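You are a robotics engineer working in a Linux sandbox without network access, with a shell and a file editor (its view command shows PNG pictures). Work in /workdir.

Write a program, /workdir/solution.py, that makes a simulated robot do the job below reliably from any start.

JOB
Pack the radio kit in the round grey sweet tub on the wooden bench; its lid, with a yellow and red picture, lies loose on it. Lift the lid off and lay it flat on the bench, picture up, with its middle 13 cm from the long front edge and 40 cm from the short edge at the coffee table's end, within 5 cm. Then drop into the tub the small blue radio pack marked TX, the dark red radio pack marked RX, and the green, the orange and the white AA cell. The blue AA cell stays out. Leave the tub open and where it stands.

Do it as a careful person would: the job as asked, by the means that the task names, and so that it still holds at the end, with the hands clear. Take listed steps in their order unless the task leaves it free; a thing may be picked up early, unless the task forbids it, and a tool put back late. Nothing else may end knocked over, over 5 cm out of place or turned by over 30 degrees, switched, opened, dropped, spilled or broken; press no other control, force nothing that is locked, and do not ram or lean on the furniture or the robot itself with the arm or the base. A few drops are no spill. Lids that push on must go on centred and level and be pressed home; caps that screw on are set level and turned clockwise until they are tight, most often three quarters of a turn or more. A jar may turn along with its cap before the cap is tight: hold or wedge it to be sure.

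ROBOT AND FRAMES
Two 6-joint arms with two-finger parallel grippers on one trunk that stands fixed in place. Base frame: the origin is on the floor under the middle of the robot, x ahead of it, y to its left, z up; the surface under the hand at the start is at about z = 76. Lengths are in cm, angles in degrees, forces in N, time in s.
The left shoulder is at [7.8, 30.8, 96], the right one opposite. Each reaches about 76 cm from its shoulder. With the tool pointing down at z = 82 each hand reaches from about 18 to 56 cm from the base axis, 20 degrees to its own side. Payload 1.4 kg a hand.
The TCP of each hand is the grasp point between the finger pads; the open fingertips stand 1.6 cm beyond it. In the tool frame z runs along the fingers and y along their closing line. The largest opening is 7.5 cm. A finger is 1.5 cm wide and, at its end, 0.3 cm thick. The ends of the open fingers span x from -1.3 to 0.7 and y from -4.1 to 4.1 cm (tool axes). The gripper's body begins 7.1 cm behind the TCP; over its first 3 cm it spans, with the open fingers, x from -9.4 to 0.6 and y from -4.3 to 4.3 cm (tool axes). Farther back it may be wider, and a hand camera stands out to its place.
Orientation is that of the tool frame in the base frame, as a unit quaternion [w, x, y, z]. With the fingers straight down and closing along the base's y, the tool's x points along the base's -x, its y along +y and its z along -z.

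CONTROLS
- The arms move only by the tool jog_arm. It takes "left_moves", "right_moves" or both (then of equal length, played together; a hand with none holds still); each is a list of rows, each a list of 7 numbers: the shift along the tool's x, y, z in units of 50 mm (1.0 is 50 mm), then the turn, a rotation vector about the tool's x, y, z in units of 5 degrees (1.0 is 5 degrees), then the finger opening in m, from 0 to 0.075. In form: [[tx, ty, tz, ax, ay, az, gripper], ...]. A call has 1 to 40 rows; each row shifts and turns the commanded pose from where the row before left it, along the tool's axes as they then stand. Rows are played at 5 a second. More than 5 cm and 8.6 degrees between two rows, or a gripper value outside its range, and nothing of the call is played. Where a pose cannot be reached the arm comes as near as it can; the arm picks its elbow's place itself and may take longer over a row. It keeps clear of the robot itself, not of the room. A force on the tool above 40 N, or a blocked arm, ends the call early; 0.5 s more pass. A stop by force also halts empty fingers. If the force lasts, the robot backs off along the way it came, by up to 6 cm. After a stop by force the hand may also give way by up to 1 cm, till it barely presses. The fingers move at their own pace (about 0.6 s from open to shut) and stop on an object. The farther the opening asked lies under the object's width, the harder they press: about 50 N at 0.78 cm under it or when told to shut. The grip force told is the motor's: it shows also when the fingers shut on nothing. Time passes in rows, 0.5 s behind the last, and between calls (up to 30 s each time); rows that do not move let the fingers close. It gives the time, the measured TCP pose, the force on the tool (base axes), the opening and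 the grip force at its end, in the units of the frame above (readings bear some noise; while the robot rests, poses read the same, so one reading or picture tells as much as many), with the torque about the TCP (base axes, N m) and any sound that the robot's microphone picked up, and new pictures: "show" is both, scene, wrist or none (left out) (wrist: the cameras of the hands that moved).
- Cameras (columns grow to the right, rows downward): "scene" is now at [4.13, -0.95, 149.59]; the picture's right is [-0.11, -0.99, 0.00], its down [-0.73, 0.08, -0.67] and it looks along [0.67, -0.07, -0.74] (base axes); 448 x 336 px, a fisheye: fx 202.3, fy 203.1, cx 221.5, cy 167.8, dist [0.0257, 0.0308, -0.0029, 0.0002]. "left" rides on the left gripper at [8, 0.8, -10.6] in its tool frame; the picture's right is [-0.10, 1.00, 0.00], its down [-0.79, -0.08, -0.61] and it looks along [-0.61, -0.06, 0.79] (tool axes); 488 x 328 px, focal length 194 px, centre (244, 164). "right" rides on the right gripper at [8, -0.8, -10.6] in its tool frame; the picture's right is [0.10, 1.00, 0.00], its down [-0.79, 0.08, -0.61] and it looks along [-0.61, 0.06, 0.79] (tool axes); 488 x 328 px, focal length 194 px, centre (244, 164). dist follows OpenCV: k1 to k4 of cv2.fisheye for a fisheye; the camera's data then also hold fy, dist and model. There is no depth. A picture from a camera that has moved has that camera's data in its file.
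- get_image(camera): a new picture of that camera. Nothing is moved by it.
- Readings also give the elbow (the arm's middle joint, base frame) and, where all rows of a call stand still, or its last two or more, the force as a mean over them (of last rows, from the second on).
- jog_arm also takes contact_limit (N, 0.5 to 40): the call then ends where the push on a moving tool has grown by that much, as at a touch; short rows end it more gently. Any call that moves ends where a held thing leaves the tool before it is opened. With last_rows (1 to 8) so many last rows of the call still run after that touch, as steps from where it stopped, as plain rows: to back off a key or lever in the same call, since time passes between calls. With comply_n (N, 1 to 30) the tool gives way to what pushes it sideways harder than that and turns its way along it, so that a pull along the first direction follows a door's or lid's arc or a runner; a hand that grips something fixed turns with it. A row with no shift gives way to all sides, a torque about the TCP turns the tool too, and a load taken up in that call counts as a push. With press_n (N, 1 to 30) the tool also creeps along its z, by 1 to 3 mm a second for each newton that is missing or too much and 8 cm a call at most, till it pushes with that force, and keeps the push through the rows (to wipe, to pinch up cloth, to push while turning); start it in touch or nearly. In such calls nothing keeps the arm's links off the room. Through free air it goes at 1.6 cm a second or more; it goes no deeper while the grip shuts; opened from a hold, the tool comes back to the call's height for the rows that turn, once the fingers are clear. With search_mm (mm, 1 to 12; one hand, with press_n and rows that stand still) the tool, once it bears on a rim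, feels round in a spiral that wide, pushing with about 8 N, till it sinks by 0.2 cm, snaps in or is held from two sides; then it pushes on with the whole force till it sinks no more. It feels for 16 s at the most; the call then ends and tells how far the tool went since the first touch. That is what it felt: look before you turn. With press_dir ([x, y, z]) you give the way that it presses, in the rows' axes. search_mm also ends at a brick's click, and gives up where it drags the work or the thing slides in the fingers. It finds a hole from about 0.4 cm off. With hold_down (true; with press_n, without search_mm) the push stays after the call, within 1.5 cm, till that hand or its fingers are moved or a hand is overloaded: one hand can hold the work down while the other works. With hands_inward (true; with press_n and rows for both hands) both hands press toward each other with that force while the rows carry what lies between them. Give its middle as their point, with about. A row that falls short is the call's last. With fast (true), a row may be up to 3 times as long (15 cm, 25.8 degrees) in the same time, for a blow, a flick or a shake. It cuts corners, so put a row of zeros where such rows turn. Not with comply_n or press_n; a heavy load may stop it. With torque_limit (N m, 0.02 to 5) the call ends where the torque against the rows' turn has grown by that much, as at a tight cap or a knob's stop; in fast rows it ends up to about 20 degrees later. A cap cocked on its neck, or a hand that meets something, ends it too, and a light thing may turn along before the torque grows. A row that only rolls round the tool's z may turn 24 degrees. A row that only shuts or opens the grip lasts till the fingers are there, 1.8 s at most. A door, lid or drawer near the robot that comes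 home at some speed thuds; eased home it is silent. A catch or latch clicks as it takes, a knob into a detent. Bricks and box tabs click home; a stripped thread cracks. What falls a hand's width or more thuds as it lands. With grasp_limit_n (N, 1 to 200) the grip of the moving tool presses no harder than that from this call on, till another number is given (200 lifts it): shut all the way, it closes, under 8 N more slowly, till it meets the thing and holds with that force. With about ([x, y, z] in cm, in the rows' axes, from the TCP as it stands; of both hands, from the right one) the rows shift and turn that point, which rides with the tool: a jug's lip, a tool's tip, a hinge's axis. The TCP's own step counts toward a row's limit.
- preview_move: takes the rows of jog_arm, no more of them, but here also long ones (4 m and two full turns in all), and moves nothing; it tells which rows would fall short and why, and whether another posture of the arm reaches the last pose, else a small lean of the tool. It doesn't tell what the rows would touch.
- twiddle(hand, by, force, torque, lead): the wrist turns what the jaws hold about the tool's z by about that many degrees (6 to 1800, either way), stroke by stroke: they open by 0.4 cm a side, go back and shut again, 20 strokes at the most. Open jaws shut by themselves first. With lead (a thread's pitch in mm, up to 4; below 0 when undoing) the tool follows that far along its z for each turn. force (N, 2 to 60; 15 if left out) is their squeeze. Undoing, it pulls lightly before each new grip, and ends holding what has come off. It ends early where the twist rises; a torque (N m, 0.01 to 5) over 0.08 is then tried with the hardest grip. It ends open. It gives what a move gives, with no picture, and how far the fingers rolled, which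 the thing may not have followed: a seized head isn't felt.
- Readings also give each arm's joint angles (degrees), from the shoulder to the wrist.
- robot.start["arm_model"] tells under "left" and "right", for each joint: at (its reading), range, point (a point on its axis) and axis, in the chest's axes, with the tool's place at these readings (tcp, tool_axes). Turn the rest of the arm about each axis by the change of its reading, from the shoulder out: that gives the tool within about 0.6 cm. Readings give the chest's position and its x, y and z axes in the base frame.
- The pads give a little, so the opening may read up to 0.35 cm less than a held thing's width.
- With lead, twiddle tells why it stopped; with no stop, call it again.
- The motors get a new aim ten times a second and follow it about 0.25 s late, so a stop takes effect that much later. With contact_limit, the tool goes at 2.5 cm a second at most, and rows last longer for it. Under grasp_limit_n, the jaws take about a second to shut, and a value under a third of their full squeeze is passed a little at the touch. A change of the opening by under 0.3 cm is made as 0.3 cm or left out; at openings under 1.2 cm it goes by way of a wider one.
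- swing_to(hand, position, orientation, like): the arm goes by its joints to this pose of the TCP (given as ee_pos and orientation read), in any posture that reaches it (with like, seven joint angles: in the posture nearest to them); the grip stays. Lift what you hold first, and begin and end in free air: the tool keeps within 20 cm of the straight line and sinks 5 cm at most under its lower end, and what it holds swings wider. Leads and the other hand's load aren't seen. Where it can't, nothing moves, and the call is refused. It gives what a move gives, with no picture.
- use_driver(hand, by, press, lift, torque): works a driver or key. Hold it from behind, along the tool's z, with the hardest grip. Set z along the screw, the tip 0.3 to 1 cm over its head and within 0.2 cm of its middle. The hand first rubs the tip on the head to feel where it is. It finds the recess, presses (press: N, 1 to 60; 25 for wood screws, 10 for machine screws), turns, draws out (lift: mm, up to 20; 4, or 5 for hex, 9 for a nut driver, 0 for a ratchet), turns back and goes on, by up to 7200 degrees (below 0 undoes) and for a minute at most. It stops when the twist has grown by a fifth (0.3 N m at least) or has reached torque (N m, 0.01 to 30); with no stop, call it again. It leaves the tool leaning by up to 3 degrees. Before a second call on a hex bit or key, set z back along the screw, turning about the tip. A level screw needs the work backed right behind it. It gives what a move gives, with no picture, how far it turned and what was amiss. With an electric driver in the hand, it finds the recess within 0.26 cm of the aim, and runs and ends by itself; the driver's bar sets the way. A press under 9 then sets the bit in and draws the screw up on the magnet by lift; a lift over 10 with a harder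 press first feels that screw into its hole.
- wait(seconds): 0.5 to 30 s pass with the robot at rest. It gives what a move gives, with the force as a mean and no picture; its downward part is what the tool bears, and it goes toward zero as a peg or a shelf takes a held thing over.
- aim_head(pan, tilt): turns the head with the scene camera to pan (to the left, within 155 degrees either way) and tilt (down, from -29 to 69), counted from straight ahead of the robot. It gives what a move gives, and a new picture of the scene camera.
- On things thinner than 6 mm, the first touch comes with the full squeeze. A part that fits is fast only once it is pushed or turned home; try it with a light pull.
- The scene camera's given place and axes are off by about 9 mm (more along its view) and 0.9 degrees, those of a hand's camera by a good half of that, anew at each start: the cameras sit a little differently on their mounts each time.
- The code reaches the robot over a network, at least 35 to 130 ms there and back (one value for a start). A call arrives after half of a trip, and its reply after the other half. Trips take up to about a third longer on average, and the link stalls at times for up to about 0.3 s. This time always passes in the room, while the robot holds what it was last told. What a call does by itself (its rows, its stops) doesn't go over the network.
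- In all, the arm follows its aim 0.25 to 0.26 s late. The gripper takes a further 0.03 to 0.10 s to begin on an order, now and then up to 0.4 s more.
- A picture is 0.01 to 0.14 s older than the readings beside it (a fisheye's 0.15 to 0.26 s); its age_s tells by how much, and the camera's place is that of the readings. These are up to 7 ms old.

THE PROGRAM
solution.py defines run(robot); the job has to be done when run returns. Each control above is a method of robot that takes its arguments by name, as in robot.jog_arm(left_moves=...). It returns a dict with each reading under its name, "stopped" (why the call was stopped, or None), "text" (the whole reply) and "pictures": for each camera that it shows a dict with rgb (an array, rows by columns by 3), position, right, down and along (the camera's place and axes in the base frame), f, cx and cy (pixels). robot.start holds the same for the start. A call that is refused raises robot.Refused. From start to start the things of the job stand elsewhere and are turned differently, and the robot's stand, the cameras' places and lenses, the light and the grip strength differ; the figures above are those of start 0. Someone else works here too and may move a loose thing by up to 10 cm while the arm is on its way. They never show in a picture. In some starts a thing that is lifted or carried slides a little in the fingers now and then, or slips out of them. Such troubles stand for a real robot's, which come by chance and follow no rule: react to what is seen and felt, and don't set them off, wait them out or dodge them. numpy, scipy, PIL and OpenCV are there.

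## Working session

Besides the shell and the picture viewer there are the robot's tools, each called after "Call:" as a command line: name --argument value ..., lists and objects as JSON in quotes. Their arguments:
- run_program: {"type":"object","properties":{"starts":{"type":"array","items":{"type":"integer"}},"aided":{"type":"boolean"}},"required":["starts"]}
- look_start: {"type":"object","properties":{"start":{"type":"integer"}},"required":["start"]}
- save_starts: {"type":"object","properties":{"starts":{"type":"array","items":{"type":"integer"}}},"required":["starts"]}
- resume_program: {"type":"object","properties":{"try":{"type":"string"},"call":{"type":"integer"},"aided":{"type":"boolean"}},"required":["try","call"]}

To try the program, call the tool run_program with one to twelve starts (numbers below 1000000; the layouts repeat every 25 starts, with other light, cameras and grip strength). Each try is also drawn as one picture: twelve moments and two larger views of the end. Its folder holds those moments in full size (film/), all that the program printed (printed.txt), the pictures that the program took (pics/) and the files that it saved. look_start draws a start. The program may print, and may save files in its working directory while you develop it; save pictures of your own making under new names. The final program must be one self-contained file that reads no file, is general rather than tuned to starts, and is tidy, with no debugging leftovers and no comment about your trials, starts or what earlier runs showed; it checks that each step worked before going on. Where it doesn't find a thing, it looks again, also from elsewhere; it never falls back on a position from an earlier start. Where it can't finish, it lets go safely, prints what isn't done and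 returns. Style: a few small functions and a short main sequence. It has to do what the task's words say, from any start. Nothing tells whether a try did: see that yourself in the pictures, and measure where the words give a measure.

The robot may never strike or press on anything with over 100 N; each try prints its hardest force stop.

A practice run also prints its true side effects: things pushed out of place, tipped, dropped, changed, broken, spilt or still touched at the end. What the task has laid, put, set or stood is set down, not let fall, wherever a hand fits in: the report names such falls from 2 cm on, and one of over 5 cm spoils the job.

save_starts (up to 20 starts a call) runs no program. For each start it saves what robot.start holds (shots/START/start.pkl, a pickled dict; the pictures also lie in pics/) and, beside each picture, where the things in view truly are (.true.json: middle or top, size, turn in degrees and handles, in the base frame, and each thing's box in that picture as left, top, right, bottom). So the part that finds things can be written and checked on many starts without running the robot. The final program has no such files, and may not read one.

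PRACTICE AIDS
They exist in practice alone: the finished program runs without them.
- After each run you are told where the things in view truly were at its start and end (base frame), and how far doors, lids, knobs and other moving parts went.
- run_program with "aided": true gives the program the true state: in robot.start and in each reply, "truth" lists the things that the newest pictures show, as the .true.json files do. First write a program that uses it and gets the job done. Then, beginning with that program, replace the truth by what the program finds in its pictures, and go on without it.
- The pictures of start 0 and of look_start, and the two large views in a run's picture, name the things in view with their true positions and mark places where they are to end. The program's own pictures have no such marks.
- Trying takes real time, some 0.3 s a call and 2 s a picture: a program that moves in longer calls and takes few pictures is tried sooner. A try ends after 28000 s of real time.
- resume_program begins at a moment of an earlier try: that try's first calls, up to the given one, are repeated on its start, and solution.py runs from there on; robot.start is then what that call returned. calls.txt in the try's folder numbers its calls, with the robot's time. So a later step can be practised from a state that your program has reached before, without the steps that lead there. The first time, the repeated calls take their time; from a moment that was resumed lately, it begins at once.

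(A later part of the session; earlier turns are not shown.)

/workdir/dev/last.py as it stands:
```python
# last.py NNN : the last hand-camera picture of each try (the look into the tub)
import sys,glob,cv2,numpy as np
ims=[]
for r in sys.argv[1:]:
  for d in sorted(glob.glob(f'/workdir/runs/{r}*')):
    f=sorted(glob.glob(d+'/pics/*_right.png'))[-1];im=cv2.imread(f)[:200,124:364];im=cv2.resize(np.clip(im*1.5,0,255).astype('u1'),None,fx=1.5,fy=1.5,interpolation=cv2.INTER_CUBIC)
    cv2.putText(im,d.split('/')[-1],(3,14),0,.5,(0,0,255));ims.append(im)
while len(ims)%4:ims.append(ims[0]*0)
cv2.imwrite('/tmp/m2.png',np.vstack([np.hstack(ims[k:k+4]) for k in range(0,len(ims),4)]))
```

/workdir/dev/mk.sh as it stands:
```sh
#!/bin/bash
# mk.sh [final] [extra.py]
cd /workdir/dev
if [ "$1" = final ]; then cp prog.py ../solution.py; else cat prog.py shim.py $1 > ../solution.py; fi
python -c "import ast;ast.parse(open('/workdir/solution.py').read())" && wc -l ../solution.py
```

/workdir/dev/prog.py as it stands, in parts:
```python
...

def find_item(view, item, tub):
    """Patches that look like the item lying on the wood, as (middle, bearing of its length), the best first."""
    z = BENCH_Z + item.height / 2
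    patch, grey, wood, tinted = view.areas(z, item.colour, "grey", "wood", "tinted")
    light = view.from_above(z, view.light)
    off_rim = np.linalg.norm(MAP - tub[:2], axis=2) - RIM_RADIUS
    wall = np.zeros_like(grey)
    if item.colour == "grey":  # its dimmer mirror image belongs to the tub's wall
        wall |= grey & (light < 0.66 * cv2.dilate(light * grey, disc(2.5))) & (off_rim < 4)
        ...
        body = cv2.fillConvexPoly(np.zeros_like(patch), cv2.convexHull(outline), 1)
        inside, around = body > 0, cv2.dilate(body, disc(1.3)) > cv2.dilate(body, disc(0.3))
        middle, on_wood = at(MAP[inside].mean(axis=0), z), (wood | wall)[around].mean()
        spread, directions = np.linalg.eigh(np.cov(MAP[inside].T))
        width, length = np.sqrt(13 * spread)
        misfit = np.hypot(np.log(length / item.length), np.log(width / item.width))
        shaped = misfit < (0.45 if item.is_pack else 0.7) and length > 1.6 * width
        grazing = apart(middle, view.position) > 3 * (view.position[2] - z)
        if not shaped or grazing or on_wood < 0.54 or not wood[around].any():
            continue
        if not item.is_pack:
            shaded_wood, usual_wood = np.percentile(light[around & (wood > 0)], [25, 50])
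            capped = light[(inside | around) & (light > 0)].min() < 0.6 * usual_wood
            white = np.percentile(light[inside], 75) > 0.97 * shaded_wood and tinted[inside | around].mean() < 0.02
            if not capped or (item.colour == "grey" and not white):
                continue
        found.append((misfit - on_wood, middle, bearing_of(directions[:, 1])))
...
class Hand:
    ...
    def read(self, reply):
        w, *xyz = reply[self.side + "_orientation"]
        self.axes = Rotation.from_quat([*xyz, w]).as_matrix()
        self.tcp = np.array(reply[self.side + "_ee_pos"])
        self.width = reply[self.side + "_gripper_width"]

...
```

View /tmp/m1.png

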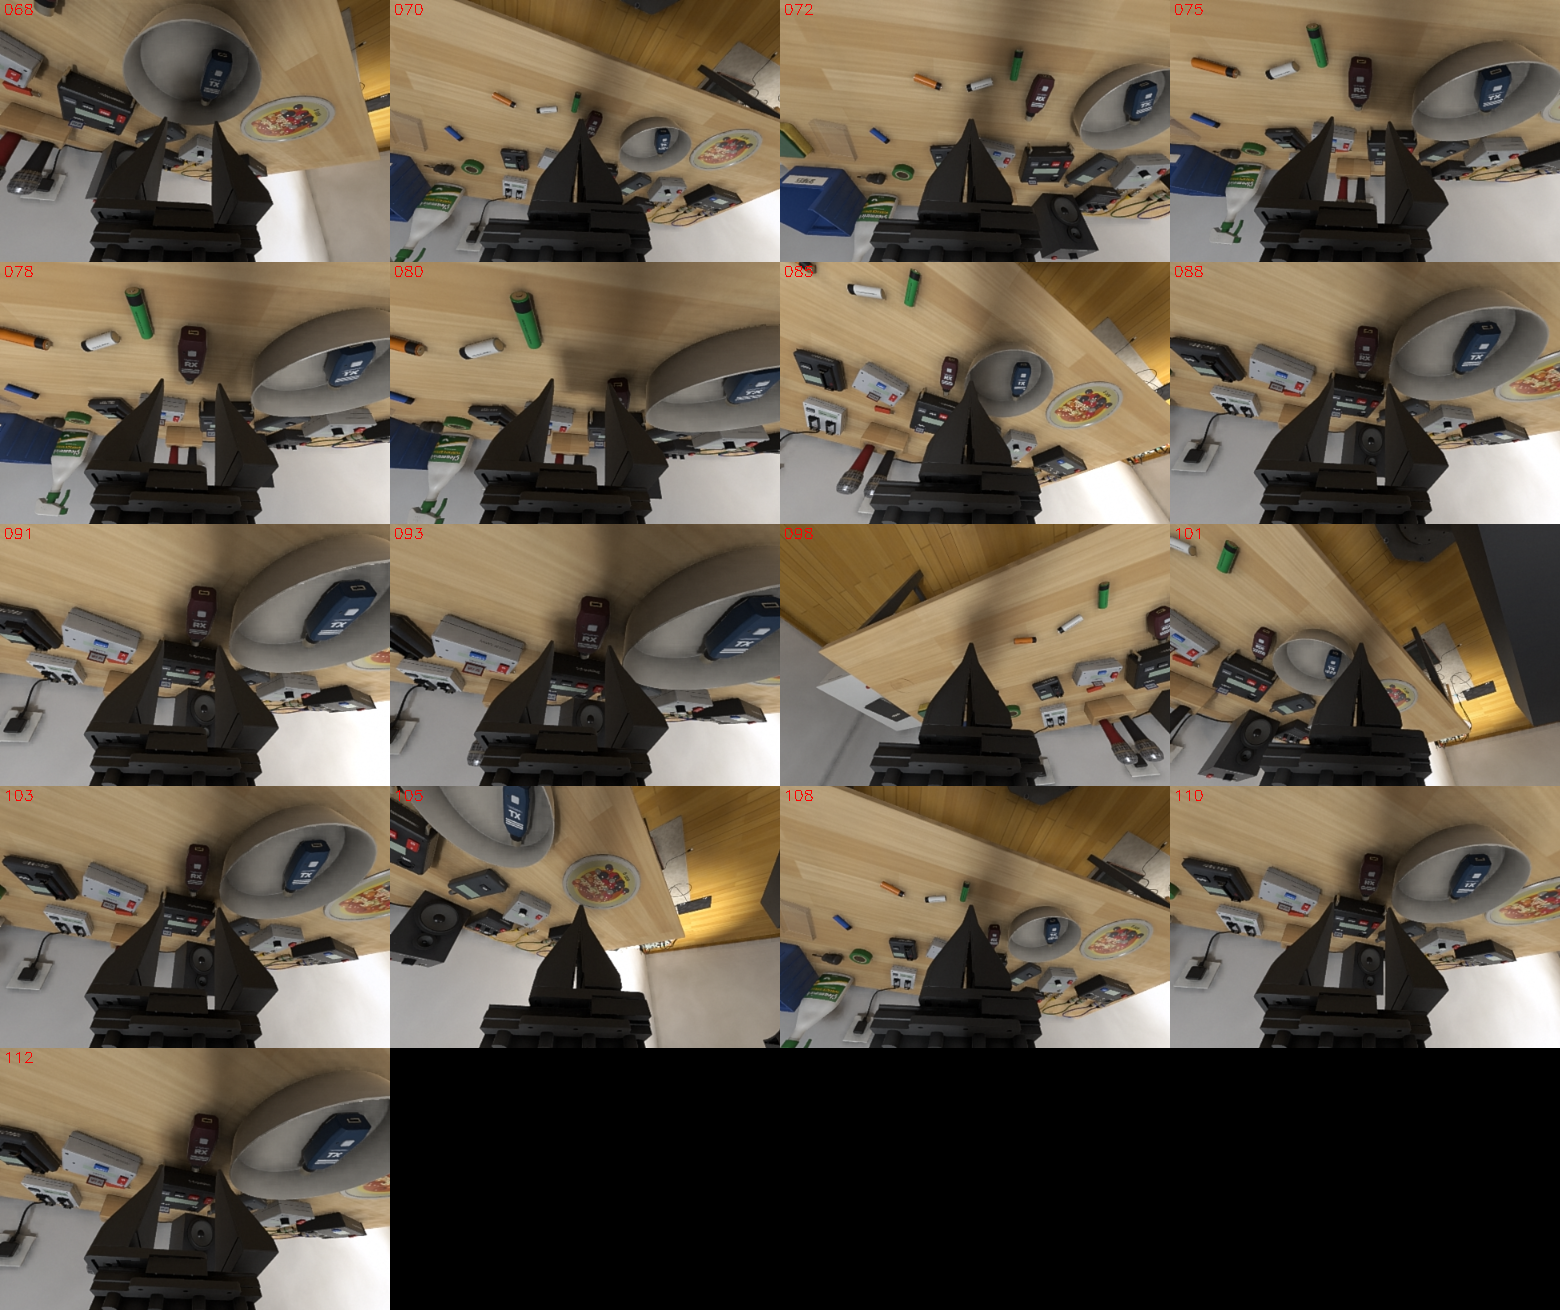

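```bash
cd /workdir/dev && cat lib.py | head -60; cat > t40.py <<'E'
import sys,glob,json,cv2,numpy as np,importlib
import prog as P
np.set_printoptions(precision=2,suppress=True,linewidth=200)
def load(f):
    p=json.load(open(f[:-3]+'json'));p['rgb']=cv2.imread(f)[...,::-1].copy();return p
src=open('prog.py').read()
src=src.replace("        if not shaped or grazing or on_wood","        if DBG: print('    cand',middle,'L%.1f W%.1f misfit %.2f on_wood %.2f'%(length,width,misfit,on_wood),'shaped',shaped,'graz',grazing)\n        if not shaped or grazing or on_wood")
G={'DBG':1};exec(src,G)
tub=np.array([48,0,81.])
ims=[]
for k in (70,72,75,78,80,85,88,91,93,101,103,108,110,112):
    p=load(f'/workdir/runs/030_start112/pics/{k:03d}_right.png');v=G['View'](p);print(k)
    print('  ->',G['find_item'](v,G['ITEMS'][1],tub))
    o=np.zeros((328,488,3),'u1');o[v.masks['wood']]=(80,160,220);o[v.masks['grey']]=(160,160,160);o[v.masks['red']]=(0,0,255)
    if k>=88: ims.append(np.hstack([p['rgb'][:220,120:400,::-1],o[:220,120:400]]))
cv2.imwrite('/tmp/m1.png',cv2.resize(np.vstack([np.hstack(ims[k:k+2]) for k in range(0,8,2)]),None,fx=1.3,fy=1.3))
E
python t40.py
```

```text
import numpy as np, os, sys, pickle
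from scipy.spatial.transform import Rotation as Rt
np.set_printoptions(precision=2,suppress=True,linewidth=200)
D=np.diag([-1.,1,-1])
def pose(r,h):
    q=r[h+'_orientation'];return np.array(r[h+'_ee_pos']),Rt.from_quat(q[1:]+q[:1]).as_matrix()
def rows(p0,R0,p1,R1,g,step=3.,ang=6.):
    rv=Rt.from_matrix(R0.T@R1).as_rotvec();n=int(max(1,np.ceil(np.linalg.norm(p1-p0)/step),np.ceil(np.degrees(np.linalg.norm(rv))/ang)))
    out=[]
    for i in range(n):
        R=R0@Rt.from_rotvec(rv*i/n).as_matrix()
        out.append([*map(float,R.T@(p1-p0)/n/5),*map(float,np.degrees(rv)/n/5),g/100])
    return out
def side(az,pitch,s=-1):
    a,b=np.radians([az,pitch]);z=np.array([np.cos(a)*np.cos(b),np.sin(a)*np.cos(b),-np.sin(b)])
    x=s*np.array([-np.sin(a),np.cos(a),0]);return np.c_[x,np.cross(z,x),z]
def down(yaw=0,lean=0):
    return Rt.from_euler('z',yaw,degrees=True).as_matrix()@Rt.from_euler('y',-lean,degrees=True).as_matrix()@D
def unit(az): return np.array([np.cos(np.radians(az)),np.sin(np.radians(az)),0])
class Arm:
    def __init__(s,robot,h):
        s.robot,s.h,s.r=robot,h,robot.start;s.g=s.r[h+'_gripper_width'];s.g=min(s.g,7.5);s.log=[]
    @property
    def pose(s): return pose(s.r,s.h)
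    def go(s,p=None,R=None,g=None,step=3.,ang=6.,tag='',**kw):
        p0,R0=s.pose;p=p0 if p is None else np.array(p,float);R=R0 if R is None else R
        if g is not None:s.g=g
        s.r=s.robot.jog_arm(**{s.h+'_moves':rows(p0,R0,p,R,s.g,step,ang)},**kw)
        p1,R1=s.pose;r=s.r;h=s.h
        print(tag,h,r['t'],'at',p1,'err',p1-p,np.degrees(Rt.from_matrix(R1@R.T).as_rotvec()).round(1),'F',r[h+'_ft_force'],'w',r[h+'_gripper_width'],r[h+'_gripper_force'],r[h+'_joint angles'],r['stopped'] or '',[ (k,r[k]) for k in r if 'short' in k or 'sound' in k or 'hear' in k] or '')
        if r['pictures']: s.keep(tag,r)
        return s.r
    def keep(s,tag,r):
        s.log.append((tag,r));pickle.dump(s.log,open(f'log_{s.h}.pkl','wb'))
    def ok(s,*way):
        p,R=s.pose;out=[]
        for p1,R1 in way: out+=rows(p,R,p1,R1,s.g,5,8);p,R=p1,R1
        a=s.robot.preview_move(**{s.h+'_moves':out});t=a['text']
        return '.' if 'every row' in t else 'B' if 'body' in t else 'x'
def truth(r,name):
    return next((t for t in r['truth'] if t['name']==name),None)
70
    cand [65.63 48.28 77.35] L6.4 W4.8 misfit 0.39 on_wood 0.49 shaped False graz False
    cand [64.19 21.42 77.35] L6.8 W4.8 misfit 0.37 on_wood 0.41 shaped False graz False
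    cand [ 45.19 -18.02  77.35] L4.2 W3.0 misfit 0.56 on_wood 0.49 shaped False graz False
  -> []
72
    cand [66.84 -5.96 77.35] L6.0 W4.9 misfit 0.45 on_wood 0.01 shaped False graz False
    cand [66.05 24.71 77.35] L7.5 W4.5 misfit 0.31 on_wood 0.13 shaped True graz False
    cand [ 65.29 -20.01  77.35] L6.5 W4.3 misfit 0.30 on_wood 0.47 shaped False graz False
    cand [ 46.97 -17.22  77.35] L7.2 W3.5 misfit 0.07 on_wood 0.92 shaped True graz False
  -> [(array([ 46.97, -17.22,  77.35]), np.float64(178.4834954661788))]
75
    cand [ 65.8  -21.37  77.35] L7.0 W3.6 misfit 0.09 on_wood 0.23 shaped True graz False
    cand [66.   23.25 77.35] L7.3 W4.9 misfit 0.39 on_wood 0.26 shaped False graz False
    cand [ 47.28 -17.89  77.35] L7.1 W3.1 misfit 0.08 on_wood 0.88 shaped True graz False
  -> [(array([ 47.28, -17.89,  77.35]), np.float64(179.38794258105807))]
78
    cand [ 66.   -21.11  77.35] L5.3 W3.4 misfit 0.31 on_wood 0.25 shaped False graz False
    cand [67.26 24.28 77.35] L7.5 W5.2 misfit 0.45 on_wood 0.10 shaped False graz True
    cand [ 47.19 -17.97  77.35] L6.5 W3.2 misfit 0.12 on_wood 0.84 shaped True graz False
  -> [(array([ 47.19, -17.97,  77.35]), np.float64(178.8637955770555))]
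80
    cand [68.77 26.37 77.35] L8.7 W5.4 misfit 0.53 on_wood 0.02 shaped False graz True
    cand [ 66.79 -20.99  77.35] L5.2 W3.4 misfit 0.33 on_wood 0.26 shaped False graz False
  -> []
85
    cand [66.56 -8.42 77.35] L5.1 W4.6 misfit 0.49 on_wood 0.00 shaped False graz False
    cand [65.52 48.12 77.35] L6.5 W4.6 misfit 0.36 on_wood 0.53 shaped False graz False
    cand [ 64.06 -21.1   77.35] L5.2 W3.4 misfit 0.35 on_wood 0.25 shaped False graz False
    cand [64.52 21.68 77.35] L6.8 W4.9 misfit 0.40 on_wood 0.42 shaped False graz False
    cand [ 52.95 -12.03  77.35] L7.0 W3.1 misfit 0.08 on_wood 0.93 shaped True graz False
  -> [(array([ 52.95, -12.03,  77.35]), np.float64(-163.19097908533752))]
88
    cand [68.34 -6.29 77.35] L7.3 W5.1 misfit 0.43 on_wood 0.19 shaped False graz False
    cand [68.14 53.56 77.35] L6.9 W6.2 misfit 0.63 on_wood 0.00 shaped False graz True
    cand [ 67.24 -22.01  77.35] L8.6 W4.3 misfit 0.31 on_wood 0.40 shaped True graz False
    cand [66.65 24.6  77.35] L7.4 W5.5 misfit 0.51 on_wood 0.23 shaped False graz False
    cand [ 53.73 -11.77  77.35] L7.1 W3.2 misfit 0.05 on_wood 0.58 shaped True graz False
  -> [(array([ 53.73, -11.77,  77.35]), np.float64(-163.04152923737803))]
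91
    cand [69.38 -5.74 77.35] L7.6 W5.0 misfit 0.42 on_wood 0.09 shaped False graz False
    cand [69.01 56.52 77.35] L8.1 W6.3 misfit 0.65 on_wood 0.00 shaped False graz True
    cand [ 66.44 -20.98  77.35] L5.3 W3.5 misfit 0.32 on_wood 0.25 shaped False graz False
    cand [67.59 26.52 77.35] L8.0 W5.7 misfit 0.56 on_wood 0.12 shaped False graz True
    cand [ 54.15 -11.46  77.35] L7.2 W3.3 misfit 0.01 on_wood 0.56 shaped True graz False
  -> [(array([ 54.15, -11.46,  77.35]), np.float64(-160.7031774742545))]
93
    cand [70.54 -4.76 77.35] L8.0 W5.2 misfit 0.47 on_wood 0.05 shaped False graz False
    cand [70.27 59.98 77.35] L8.0 W6.2 misfit 0.64 on_wood 0.00 shaped False graz True
    cand [ 69.22 -23.5   77.35] L10.3 W5.5 misfit 0.62 on_wood 0.42 shaped False graz False
    cand [68.8  28.91 77.35] L8.9 W5.7 misfit 0.58 on_wood 0.07 shaped False graz True
    cand [ 54.03 -11.39  77.35] L6.6 W3.4 misfit 0.11 on_wood 0.50 shaped True graz False
  -> []
101
    cand [ 65.2  -21.68  77.35] L5.2 W3.5 misfit 0.34 on_wood 0.25 shaped False graz False
    cand [66.47 -7.7  77.35] L7.9 W6.3 misfit 0.64 on_wood 0.24 shaped False graz False
    cand [ 53.35 -12.45  77.35] L6.8 W3.2 misfit 0.09 on_wood 0.85 shaped True graz False
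  -> [(array([ 53.35, -12.45,  77.35]), np.float64(-162.9294807666135))]
103
    cand [67.9  -6.43 77.35] L7.3 W5.0 misfit 0.41 on_wood 0.19 shaped False graz False
    cand [67.59 53.06 77.35] L7.3 W6.5 misfit 0.67 on_wood 0.03 shaped False graz True
    cand [ 66.24 -21.32  77.35] L7.0 W3.8 misfit 0.14 on_wood 0.24 shaped True graz False
    cand [66.38 24.25 77.35] L7.4 W5.5 misfit 0.51 on_wood 0.25 shaped False graz False
    cand [ 53.64 -11.77  77.35] L7.0 W3.1 misfit 0.06 on_wood 0.51 shaped True graz False
  -> []
108
    cand [65.53 47.96 77.35] L6.4 W5.1 misfit 0.45 on_wood 0.46 shaped False graz False
    cand [64.32 21.31 77.35] L6.9 W4.8 misfit 0.39 on_wood 0.41 shaped False graz False
    cand [ 51.97 -12.29  77.35] L6.2 W2.9 misfit 0.21 on_wood 0.57 shaped True graz False
  -> [(array([ 51.97, -12.29,  77.35]), np.float64(-156.97697401892268))]
110
    cand [67.71 -5.96 77.35] L7.1 W5.0 misfit 0.42 on_wood 0.19 shaped False graz False
    cand [67.15 52.93 77.35] L7.0 W6.2 misfit 0.63 on_wood 0.02 shaped False graz True
    cand [ 66.31 -20.7   77.35] L7.0 W4.2 misfit 0.25 on_wood 0.34 shaped True graz False
    cand [65.87 24.31 77.35] L7.5 W5.4 misfit 0.50 on_wood 0.24 shaped False graz False
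    cand [ 53.58 -11.45  77.35] L7.0 W3.2 misfit 0.04 on_wood 0.54 shaped True graz False
  -> [(array([ 53.58, -11.45,  77.35]), np.float64(-160.8332604190254))]
112
    cand [69.22 -5.28 77.35] L7.5 W5.1 misfit 0.44 on_wood 0.09 shaped False graz False
    cand [68.71 56.74 77.35] L7.3 W6.0 misfit 0.60 on_wood 0.00 shaped False graz True
    cand [ 67.89 -21.97  77.35] L9.2 W3.8 misfit 0.28 on_wood 0.36 shaped True graz False
    cand [67.58 26.97 77.35] L7.9 W5.9 misfit 0.59 on_wood 0.09 shaped False graz True
    cand [ 54.03 -11.21  77.35] L7.3 W3.4 misfit 0.02 on_wood 0.52 shaped True graz False
  -> []
```

View /tmp/m1.png

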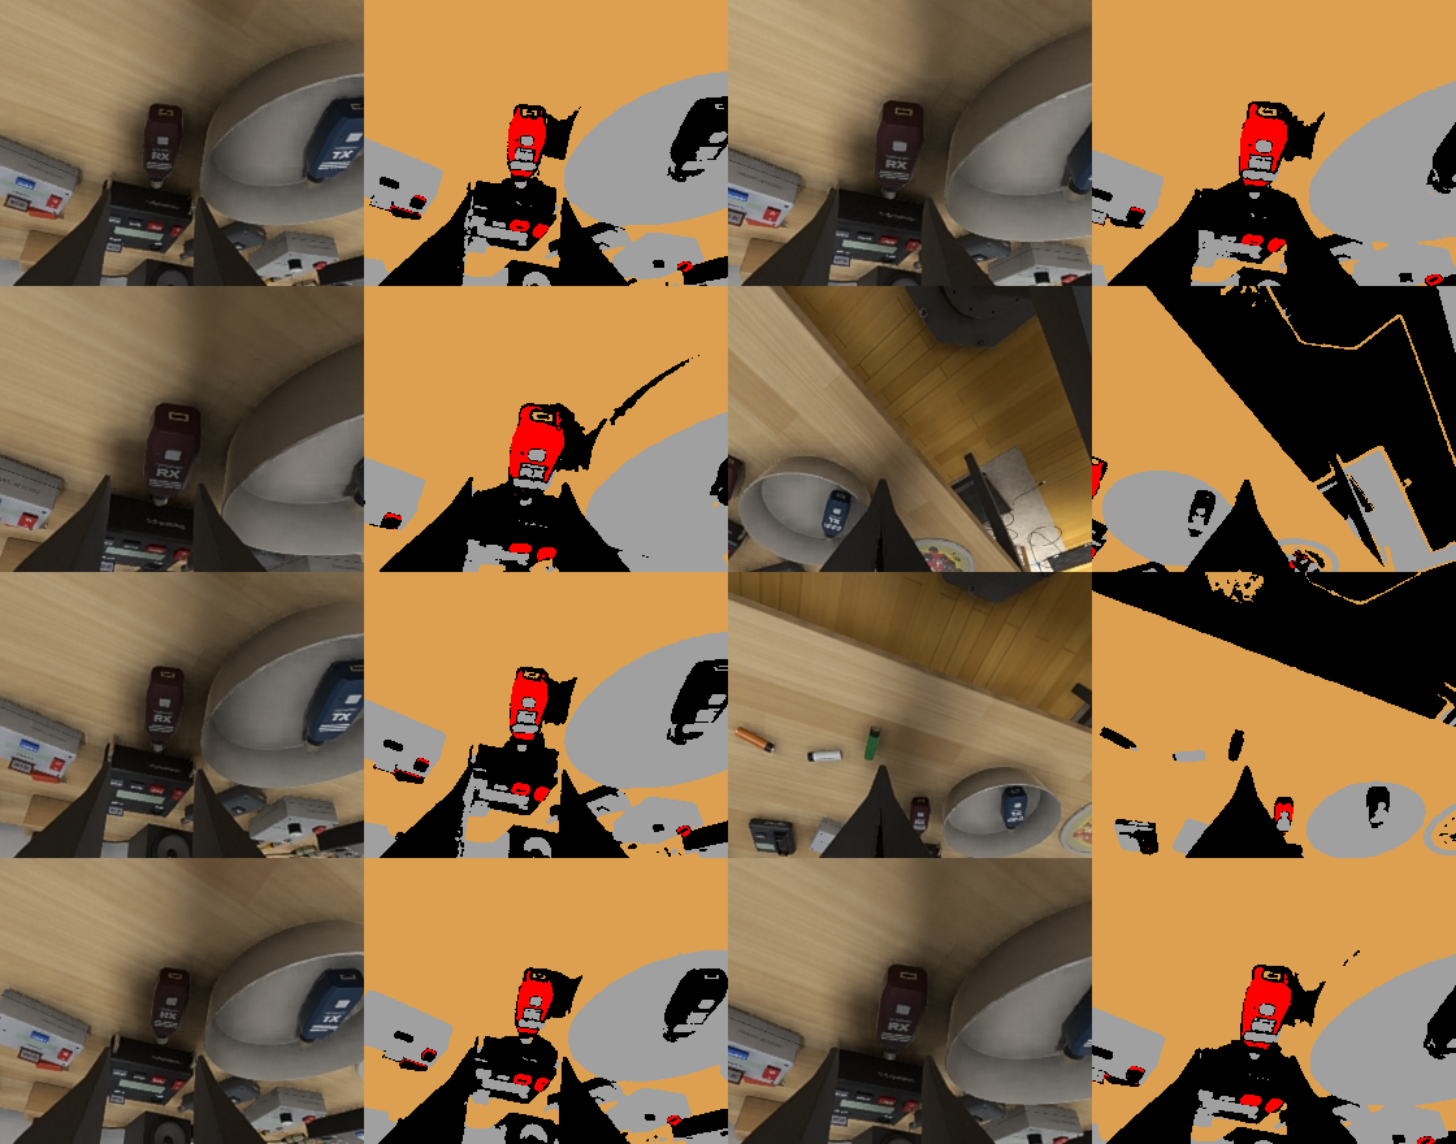

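```bash
cd /workdir/dev && python - <<'E'
import cv2,glob,numpy as np,json
rows=[]
for r,lo,n in (('105',122,8),('107',70,8),('108',66,8),('110',68,8),('110',90,8),('111',68,8),('111',94,8)):
    fs=[f for f in sorted(glob.glob(f'/workdir/runs/030_start{r}/pics/*_right.png')) if int(f[-13:-10])>=lo][:n];ims=[]
    for f in fs:
        im=cv2.resize(np.clip(cv2.imread(f)[:220,114:374]*1.3,0,255).astype('u1'),(208,176));cv2.putText(im,r+' '+f[-13:-10],(3,12),0,.4,(0,0,255));ims.append(im)
    rows.append(np.hstack(ims))
cv2.imwrite('/tmp/m1.png',np.vstack(rows))
E
python last.py 030
```

```text
(no output)
```

View /tmp/m1.png

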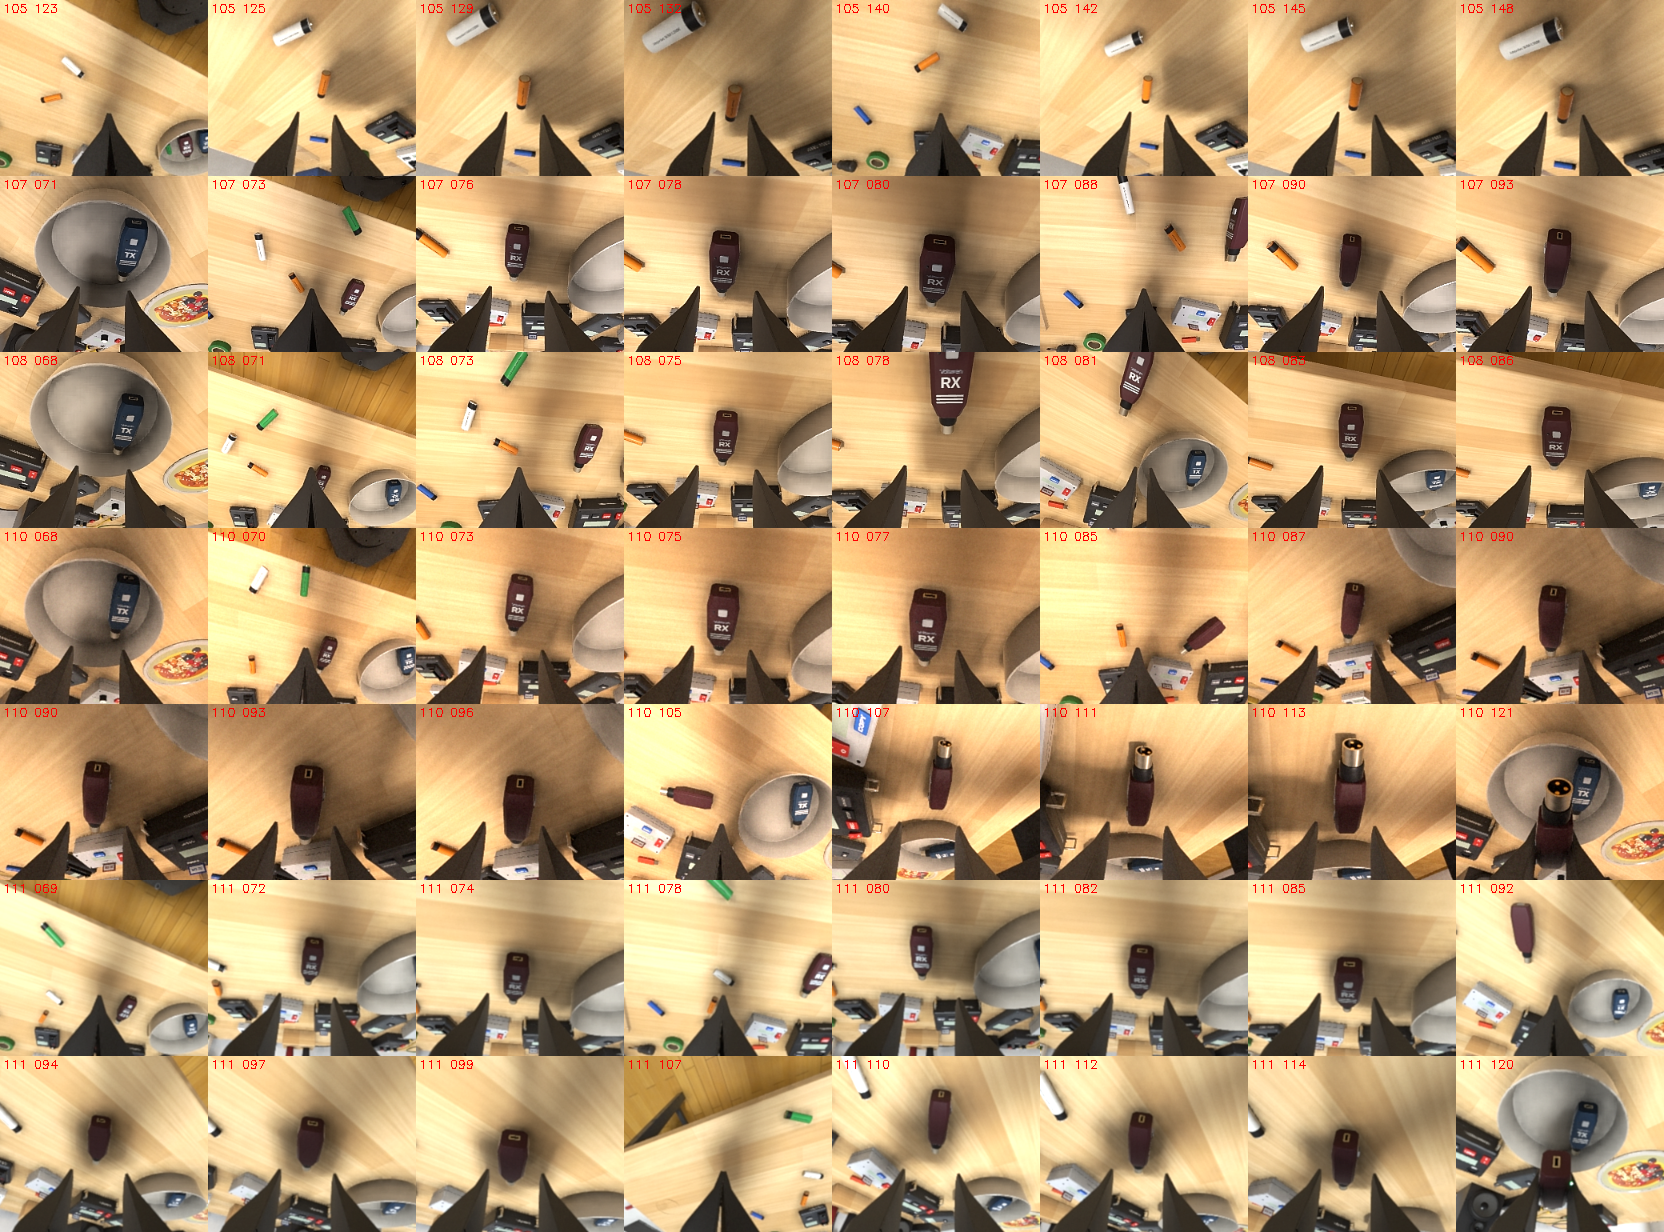

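View /tmp/m2.png

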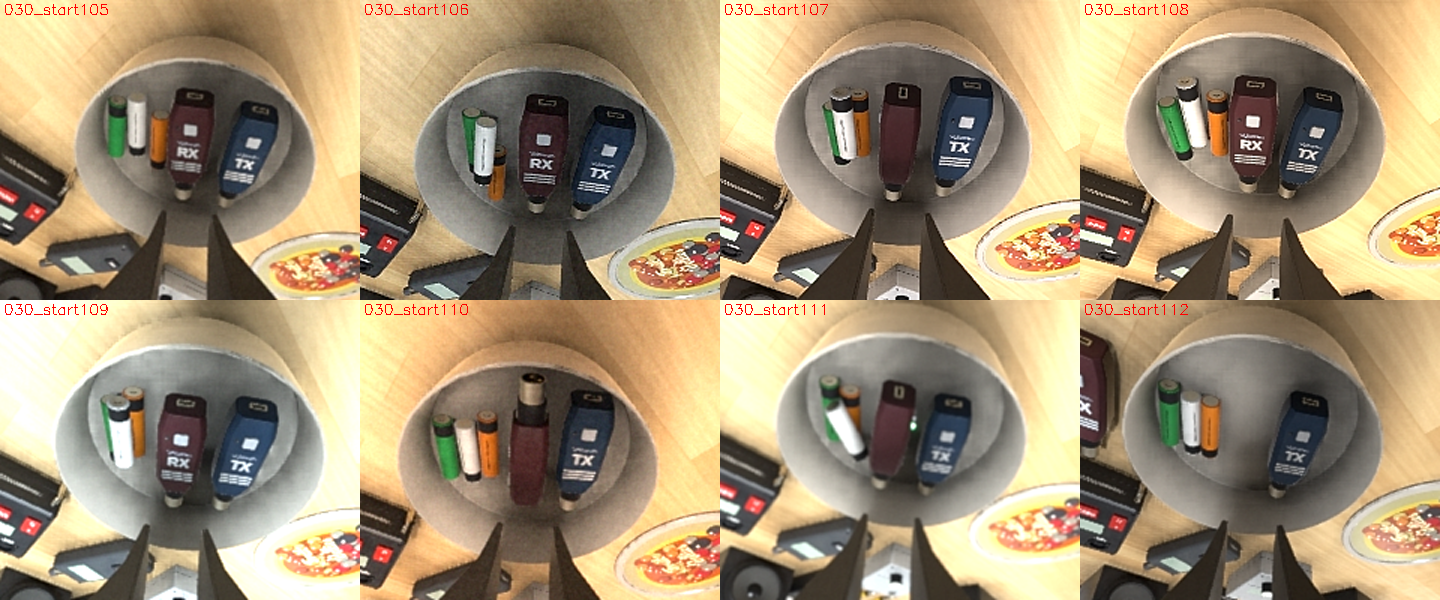

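```bash
cd /workdir/dev && python - <<'E'
import cv2,glob,numpy as np,json
rows=[]
for r,lo,n in (('111',110,3),('111',120,2),):
    pass
def crop(r,k):
    f=f'/workdir/runs/030_start{r}/pics/{k:03d}_right.png'
    im=cv2.resize(np.clip(cv2.imread(f)[40:220,170:330]*1.6,0,255).astype('u1'),None,fx=2.4,fy=2.4,interpolation=cv2.INTER_CUBIC);cv2.putText(im,f'{r} {k}',(3,14),0,.6,(0,0,255));return im
ks=lambda r:[int(f[-13:-10]) for f in sorted(glob.glob(f'/workdir/runs/030_start{r}/pics/*_right.png'))]
print(ks(111));print(ks(107));print(ks(110))
a=ks(111);b=ks(107);c=ks(110)
i=a.index(120)
ims=[crop(111,k) for k in (114,120,a[i+1],a[-1])]+[crop(107,[k for k in b if k>95][0]),crop(107,[k for k in b if k>95][1]),crop(110,121),crop(110,c[c.index(121)+1])]
cv2.imwrite('/tmp/m1.png',np.vstack([np.hstack(ims[:4]),np.hstack(ims[4:])]))
E
cat ../runs/030_start111/printed.txt; grep -rho '"name": "[^"]*"' ../shots/*/pics/*.true.json ../shots/*/*.true.json 2>/dev/null| sort | uniq -c | sort -rn | grep -i radio
```

```text
[0, 4, 9, 11, 40, 42, 44, 47, 49, 57, 67, 69, 72, 74, 78, 80, 82, 85, 92, 94, 97, 99, 107, 110, 112, 114, 120, 129, 132, 134, 136, 138, 146, 156, 158, 160, 162, 164, 172, 181, 184, 186, 188, 191, 199, 208]
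[0, 4, 9, 11, 44, 46, 49, 51, 53, 61, 71, 73, 76, 78, 80, 88, 90, 93, 96, 103, 113, 115, 118, 120, 122, 130, 140, 142, 144, 146, 148, 156, 165, 168, 170, 172, 175, 182, 191]
[0, 4, 9, 11, 41, 43, 45, 48, 50, 58, 68, 70, 73, 75, 77, 85, 87, 90, 93, 96, 105, 107, 111, 113, 121, 132, 134, 136, 139, 141, 149, 158, 160, 162, 166, 168, 176, 185, 187, 189, 191, 193, 201, 210]
The kit is packed and the lid lies at its place.
     60 "name": "radio transmitter"
     60 "name": "radio receiver"
     30 "name": "radio transmitter power button"
```

View /tmp/m1.png

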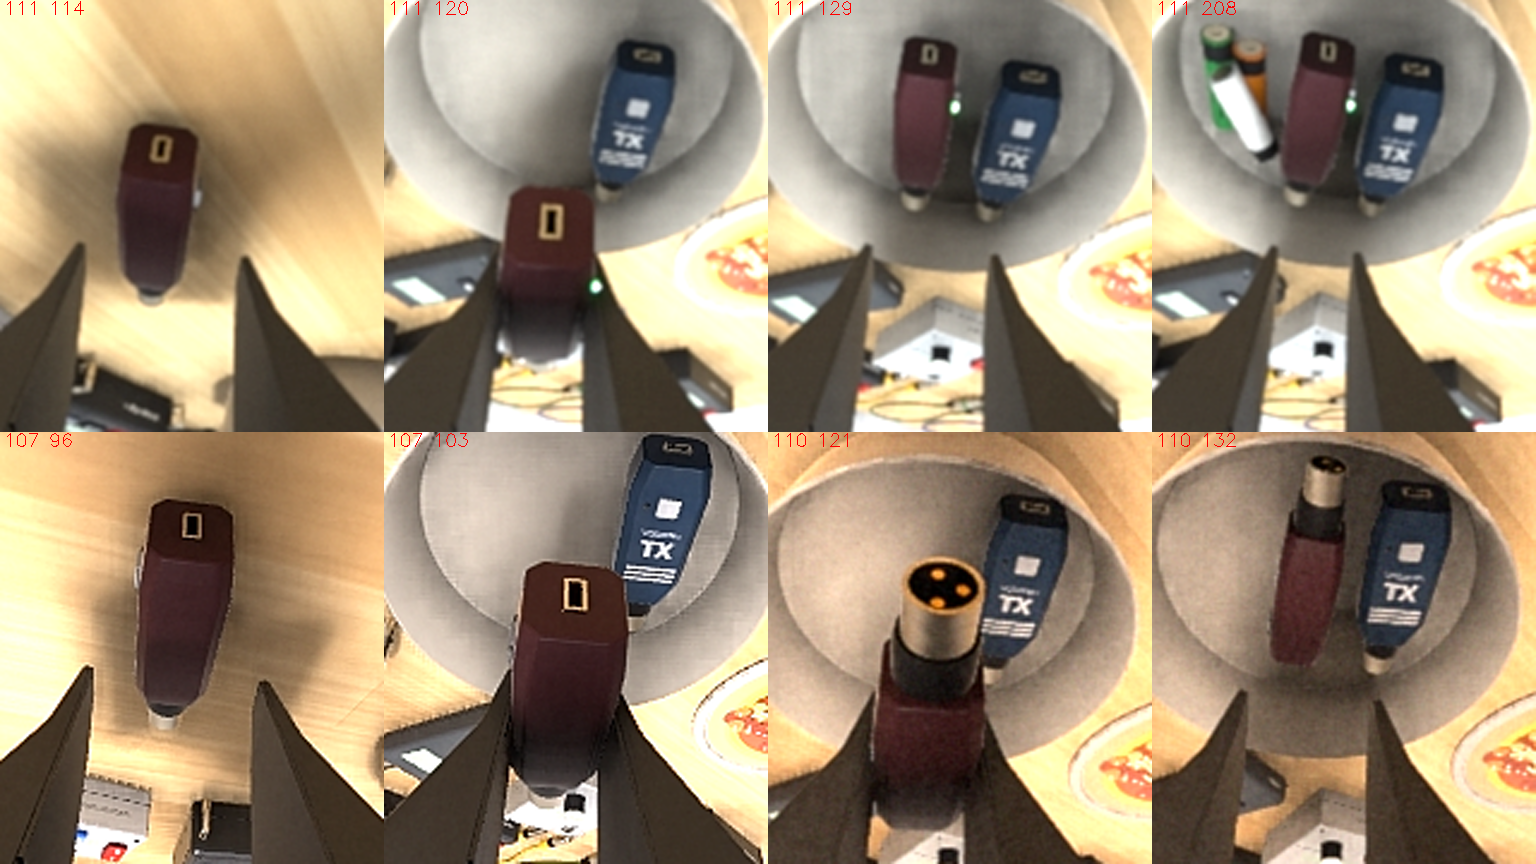

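```bash
cd /workdir/dev && ./mk.sh && python - <<'E'
import glob,json
for f in sorted(glob.glob('/workdir/shots/*/pics/000_scene.true.json')+glob.glob('/workdir/shots/*/000_scene.true.json'))[:40]:
    T=json.load(open(f));T=T if isinstance(T,list) else T.get('things',T)
    if any('transmitter power' in t['name'] for t in T):
        for t in T:
            if 'radio' in t['name']:print(t)
        break
E
```

```text
785 ../solution.py
{'name': 'radio receiver', 'centre': [43.5, -12.0, 77.3], 'size': [3.3, 2.7, 9.4], 'yaw': -90.0, 'tilt': 90, 'foot_top_z': [76.0, 78.7], 'box': [232, 203, 242, 226]}
{'name': 'radio transmitter', 'centre': [31.5, -12.0, 77.3], 'size': [3.3, 2.7, 9.4], 'yaw': -90.0, 'tilt': 90, 'foot_top_z': [76.0, 78.7], 'box': [236, 229, 249, 254]}
{'name': 'radio transmitter power button', 'centre': [28.4, -12.0, 78.7], 'handles': [[28.4, -12.0, 78.9]], 'moves': 'slides', 'axis': [0.0, 0.0, -1.0], 'now': -0.0, 'shut_open': [0.0, 0.2]}
```

Call:
run_program --starts '[107,110,111]' --aided true

```text
start 107: the program ran to its end; ended at 215 s after 151 calls; force stops 0; side effects: none; picture: runs/031_start107/film.png
truly, at the start (base frame, cm): sweet tub lid middle [40.7, 4.0, 81.3], turned -90.0 degrees; green AA cell middle [28.6, -18.1, 76.7], turned -37.0 degrees; sweet tub middle [43.0, 5.0, 78.5], turned -90.0 degrees; orange AA cell middle [43.2, -24.9, 76.7], turned 134.0 degrees; white AA cell middle [37.5, -33.3, 76.7], turned 106.0 degrees; radio receiver middle [43.5, -12.0, 77.3], turned -90.0 degrees; radio transmitter middle [31.5, -12.0, 77.3], turned -90.0 degrees; radio transmitter power button middle [28.4, -12.0, 78.7], slid to -0.0 (shut 0.0, open 0.2); copy button middle [57.4, -17.1, 79.9], slid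 to -0.0 (shut 0.0, open 0.2); cable test button middle [58.6, 42.0, 80.5], slid to -0.0 (shut 0.0, open 0.2); backup drive power switch middle [59.6, -14.2, 80.0], turned to -12.0 degrees (shut -12.0, open 12.0); erase button middle [59.4, -7.3, 80.5], slid to -0.0 (shut 0.0, open 0.2); card backup drive middle [59.5, -17.5, 77.8], turned -101.0 degrees; stop button middle [59.0, -4.7, 80.5], slid to -0.0 (shut 0.0, open 0.2); tone generator power switch middle [58.4, 26.7, 80.4], turned to -12.0 degrees (shut -12.0, open 12.0); red memory card middle [61.3, -17.9, 79.5], turned -101.0 degrees
truly, at the end (base frame, cm): sweet tub lid middle [40.9, 30.5, 76.2], turned -87.0 degrees; test bench top [63.5, -5.0, 76.0], turned -90.0 degrees; sweet tub middle [43.0, 5.0, 78.5], turned -90.0 degrees; orange AA cell middle [44.5, 1.9, 77.1], turned 131.0 degrees; radio receiver middle [43.4, 5.2, 77.7], turned -52.0 degrees; radio transmitter middle [40.1, 7.9, 77.7], turned -49.0 degrees; blue AA cell middle [58.0, -45.8, 76.7], turned -55.0 degrees; clear adapter pack middle [61.5, -57.5, 76.8], turned -99.0 degrees; cell test button middle [62.0, -31.4, 78.5], slid to -0.0 (shut 0.0, open 0.2); sponge middle [61.5, -69.0, 77.6]; cell tester middle [63.5, -29.5, 77.6], turned -80.0 degrees
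truly, parts that move: radio transmitter power button slides from 0 (shut) to 2 (open) mm: -0 at the start, -0 to -0 on the way, -0 at the end; copy button slides from 0 (shut) to 2 (open) mm: -0 at the start, -0 to -0 on the way, -0 at the end; cable test button slides from 0 (shut) to 2 (open) mm: -0 at the start, -0 to -0 on the way, -0 at the end; backup drive power switch turns from -12 (shut) to 12 (open) degrees: -12 at the start, -12 to -12 on the way, -12 at the end; erase button slides from 0 (shut) to 2 (open) mm: -0 at the start, -0 to -0 on the way, -0 at the end; stop button slides from 0 (shut) to 2 (open) mm: -0 at the start, -0 to -0 on the way, -0 at the end; tone generator power switch turns from -12 (shut) to 12 (open) degrees: -12 at the start, -12 to -12 on the way, -12 at the end; record button slides from 0 (shut) to 2 (open) mm: -0 at the start, -0 to -0 on the way, -0 at the end
The kit is packed and the lid lies at its place.

start 110: the program ran to its end; ended at 229 s after 153 calls; force stops 0; side effects: none; picture: runs/031_start110/film.png
truly, at the start (base frame, cm): sweet tub lid middle [40.7, -1.0, 81.3], turned -90.0 degrees; green AA cell middle [29.6, -25.3, 76.7], turned 98.0 degrees; sweet tub middle [43.0, 0.0, 78.5], turned -90.0 degrees; orange AA cell middle [50.7, -33.1, 76.7], turned 98.0 degrees; white AA cell middle [31.7, -33.3, 76.7], turned -114.0 degrees; radio receiver middle [43.5, -17.0, 77.3], turned -90.0 degrees; radio transmitter middle [31.5, -17.0, 77.3], turned -90.0 degrees; radio transmitter power button middle [28.4, -17.0, 78.7], slid to -0.0 (shut 0.0, open 0.2); copy button middle [57.4, -22.1, 79.9], slid to -0.0 (shut 0.0, open 0.2); backup drive power switch middle [59.6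, -19.2, 80.0], turned to -12.0 degrees (shut -12.0, open 12.0); cable test button middle [58.6, 37.0, 80.5], slid to -0.0 (shut 0.0, open 0.2); card backup drive middle [59.5, -22.5, 77.8], turned -101.0 degrees; erase button middle [59.4, -12.3, 80.5], slid to -0.0 (shut 0.0, open 0.2); red memory card middle [61.3, -22.9, 79.5], turned -101.0 degrees; stop button middle [59.0, -9.7, 80.5], slid to -0.0 (shut 0.0, open 0.2); cable tester power switch middle [59.9, 48.1, 80.6], turned to -12.0 degrees (shut -12.0, open 12.0)
truly, at the end (base frame, cm): sweet tub lid middle [40.8, 25.1, 76.2], turned -90.0 degrees; green AA cell middle [46.2, -5.3, 77.1], turned 127.0 degrees; sweet tub middle [43.0, 0.1, 78.5], turned -90.0 degrees; radio receiver middle [41.8, -0.9, 77.7], turned -46.0 degrees; radio transmitter middle [39.9, 2.7, 77.7], turned -49.0 degrees; blue AA cell middle [58.0, -50.8, 76.7], turned -55.0 degrees; cell test button middle [62.0, -36.4, 78.5], slid to -0.0 (shut 0.0, open 0.2); clear adapter pack middle [61.5, -62.5, 76.8], turned -99.0 degrees; cell tester middle [63.5, -34.5, 77.6], turned -80.0 degrees; copy button middle [57.4, -22.1, 79.9], slid to -0.0 (shut 0.0, open 0.2); card backup drive middle [59.5, -22.5, 77.8], turned -101.0 degrees; red memory card middle [61.3, -22.9, 79.5], turned -101.0 degrees; sponge middle [61.5, -74.0, 77.6]
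truly, parts that move: radio transmitter power button slides from 0 (shut) to 2 (open) mm: -0 at the start, -0 to -0 on the way, -0 at the end; copy button slides from 0 (shut) to 2 (open) mm: -0 at the start, -0 to -0 on the way, -0 at the end; backup drive power switch turns from -12 (shut) to 12 (open) degrees: -12 at the start, -12 to -12 on the way, -12 at the end; cable test button slides from 0 (shut) to 2 (open) mm: -0 at the start, -0 to -0 on the way, -0 at the end; erase button slides from 0 (shut) to 2 (open) mm: -0 at the start, -0 to -0 on the way, -0 at the end; stop button slides from 0 (shut) to 2 (open) mm: -0 at the start, -0 to -0 on the way, -0 at the end; cable tester power switch turns from -12 (shut) to 12 (open) degrees: -12 at the start, -12 to -12 on the way, -12 at the end; record button slides from 0 (shut) to 2 (open) mm: -0 at the start, -0 to -0 on the way, -0 at the end
The kit is packed and the lid lies at its place.

start 111: the program ran to its end; ended at 230 s after 164 calls; force stops 0; side effects: none; picture: runs/031_start111/film.png
truly, at the start (base frame, cm): sweet tub lid middle [45.7, 4.0, 81.3], turned -90.0 degrees; green AA cell middle [36.5, -32.7, 76.7], turned 149.0 degrees; sweet tub middle [48.0, 5.0, 78.5], turned -90.0 degrees; white AA cell middle [51.6, -29.9, 76.7], turned -32.0 degrees; radio receiver middle [48.5, -12.0, 77.3], turned -90.0 degrees; radio transmitter middle [36.5, -12.0, 77.3], turned -90.0 degrees; radio transmitter power button middle [33.4, -12.0, 78.7], slid to -0.0 (shut 0.0, open 0.2); backup drive power switch middle [64.6, -14.2, 80.0], turned to -12.0 degrees (shut -12.0, open 12.0); card backup drive middle [64.5, -17.5, 77.8], turned -101.0 degrees; cable test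 button middle [63.6, 42.0, 80.5], slid to -0.0 (shut 0.0, open 0.2); red memory card middle [66.3, -17.9, 79.5], turned -101.0 degrees; erase button middle [64.4, -7.3, 80.5], slid to -0.0 (shut 0.0, open 0.2); stop button middle [64.0, -4.7, 80.5], slid to -0.0 (shut 0.0, open 0.2); record button middle [63.6, -2.1, 80.5], slid to -0.0 (shut 0.0, open 0.2); cell test button middle [67.0, -31.4, 78.5], slid to -0.0 (shut 0.0, open 0.2); tone generator power switch middle [63.4, 26.7, 80.4], turned to -12.0 degrees (shut -12.0, open 12.0)
truly, at the end (base frame, cm): sweet tub lid middle [45.3, 28.2, 76.2], turned -89.0 degrees; test bench top [68.5, -5.0, 76.0], turned -90.0 degrees; sweet tub middle [48.0, 5.0, 78.5], turned -90.0 degrees; radio receiver middle [49.6, 5.4, 77.7], turned -50.0 degrees; radio transmitter middle [46.7, 8.3, 77.7], turned -53.0 degrees; blue AA cell middle [63.0, -45.8, 76.7], turned -55.0 degrees; clear adapter pack middle [66.5, -57.5, 76.8], turned -99.0 degrees
truly, parts that move: radio transmitter power button slides from 0 (shut) to 2 (open) mm: -0 at the start, -0 to -0 on the way, -0 at the end; backup drive power switch turns from -12 (shut) to 12 (open) degrees: -12 at the start, -12 to -12 on the way, -12 at the end; cable test button slides from 0 (shut) to 2 (open) mm: -0 at the start, -0 to -0 on the way, -0 at the end; erase button slides from 0 (shut) to 2 (open) mm: -0 at the start, -0 to -0 on the way, -0 at the end; stop button slides from 0 (shut) to 2 (open) mm: -0 at the start, -0 to -0 on the way, -0 at the end; record button slides from 0 (shut) to 2 (open) mm: -0 at the start, -0 to -0 on the way, -0 at the end; cell test button slides from 0 (shut) to 2 (open) mm: -0 at the start, -0 to -0 on the way, -0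 at the end; tone generator power switch turns from -12 (shut) to 12 (open) degrees: -12 at the start, -12 to -12 on the way, -12 at the end
The kit is packed and the lid lies at its place.
```

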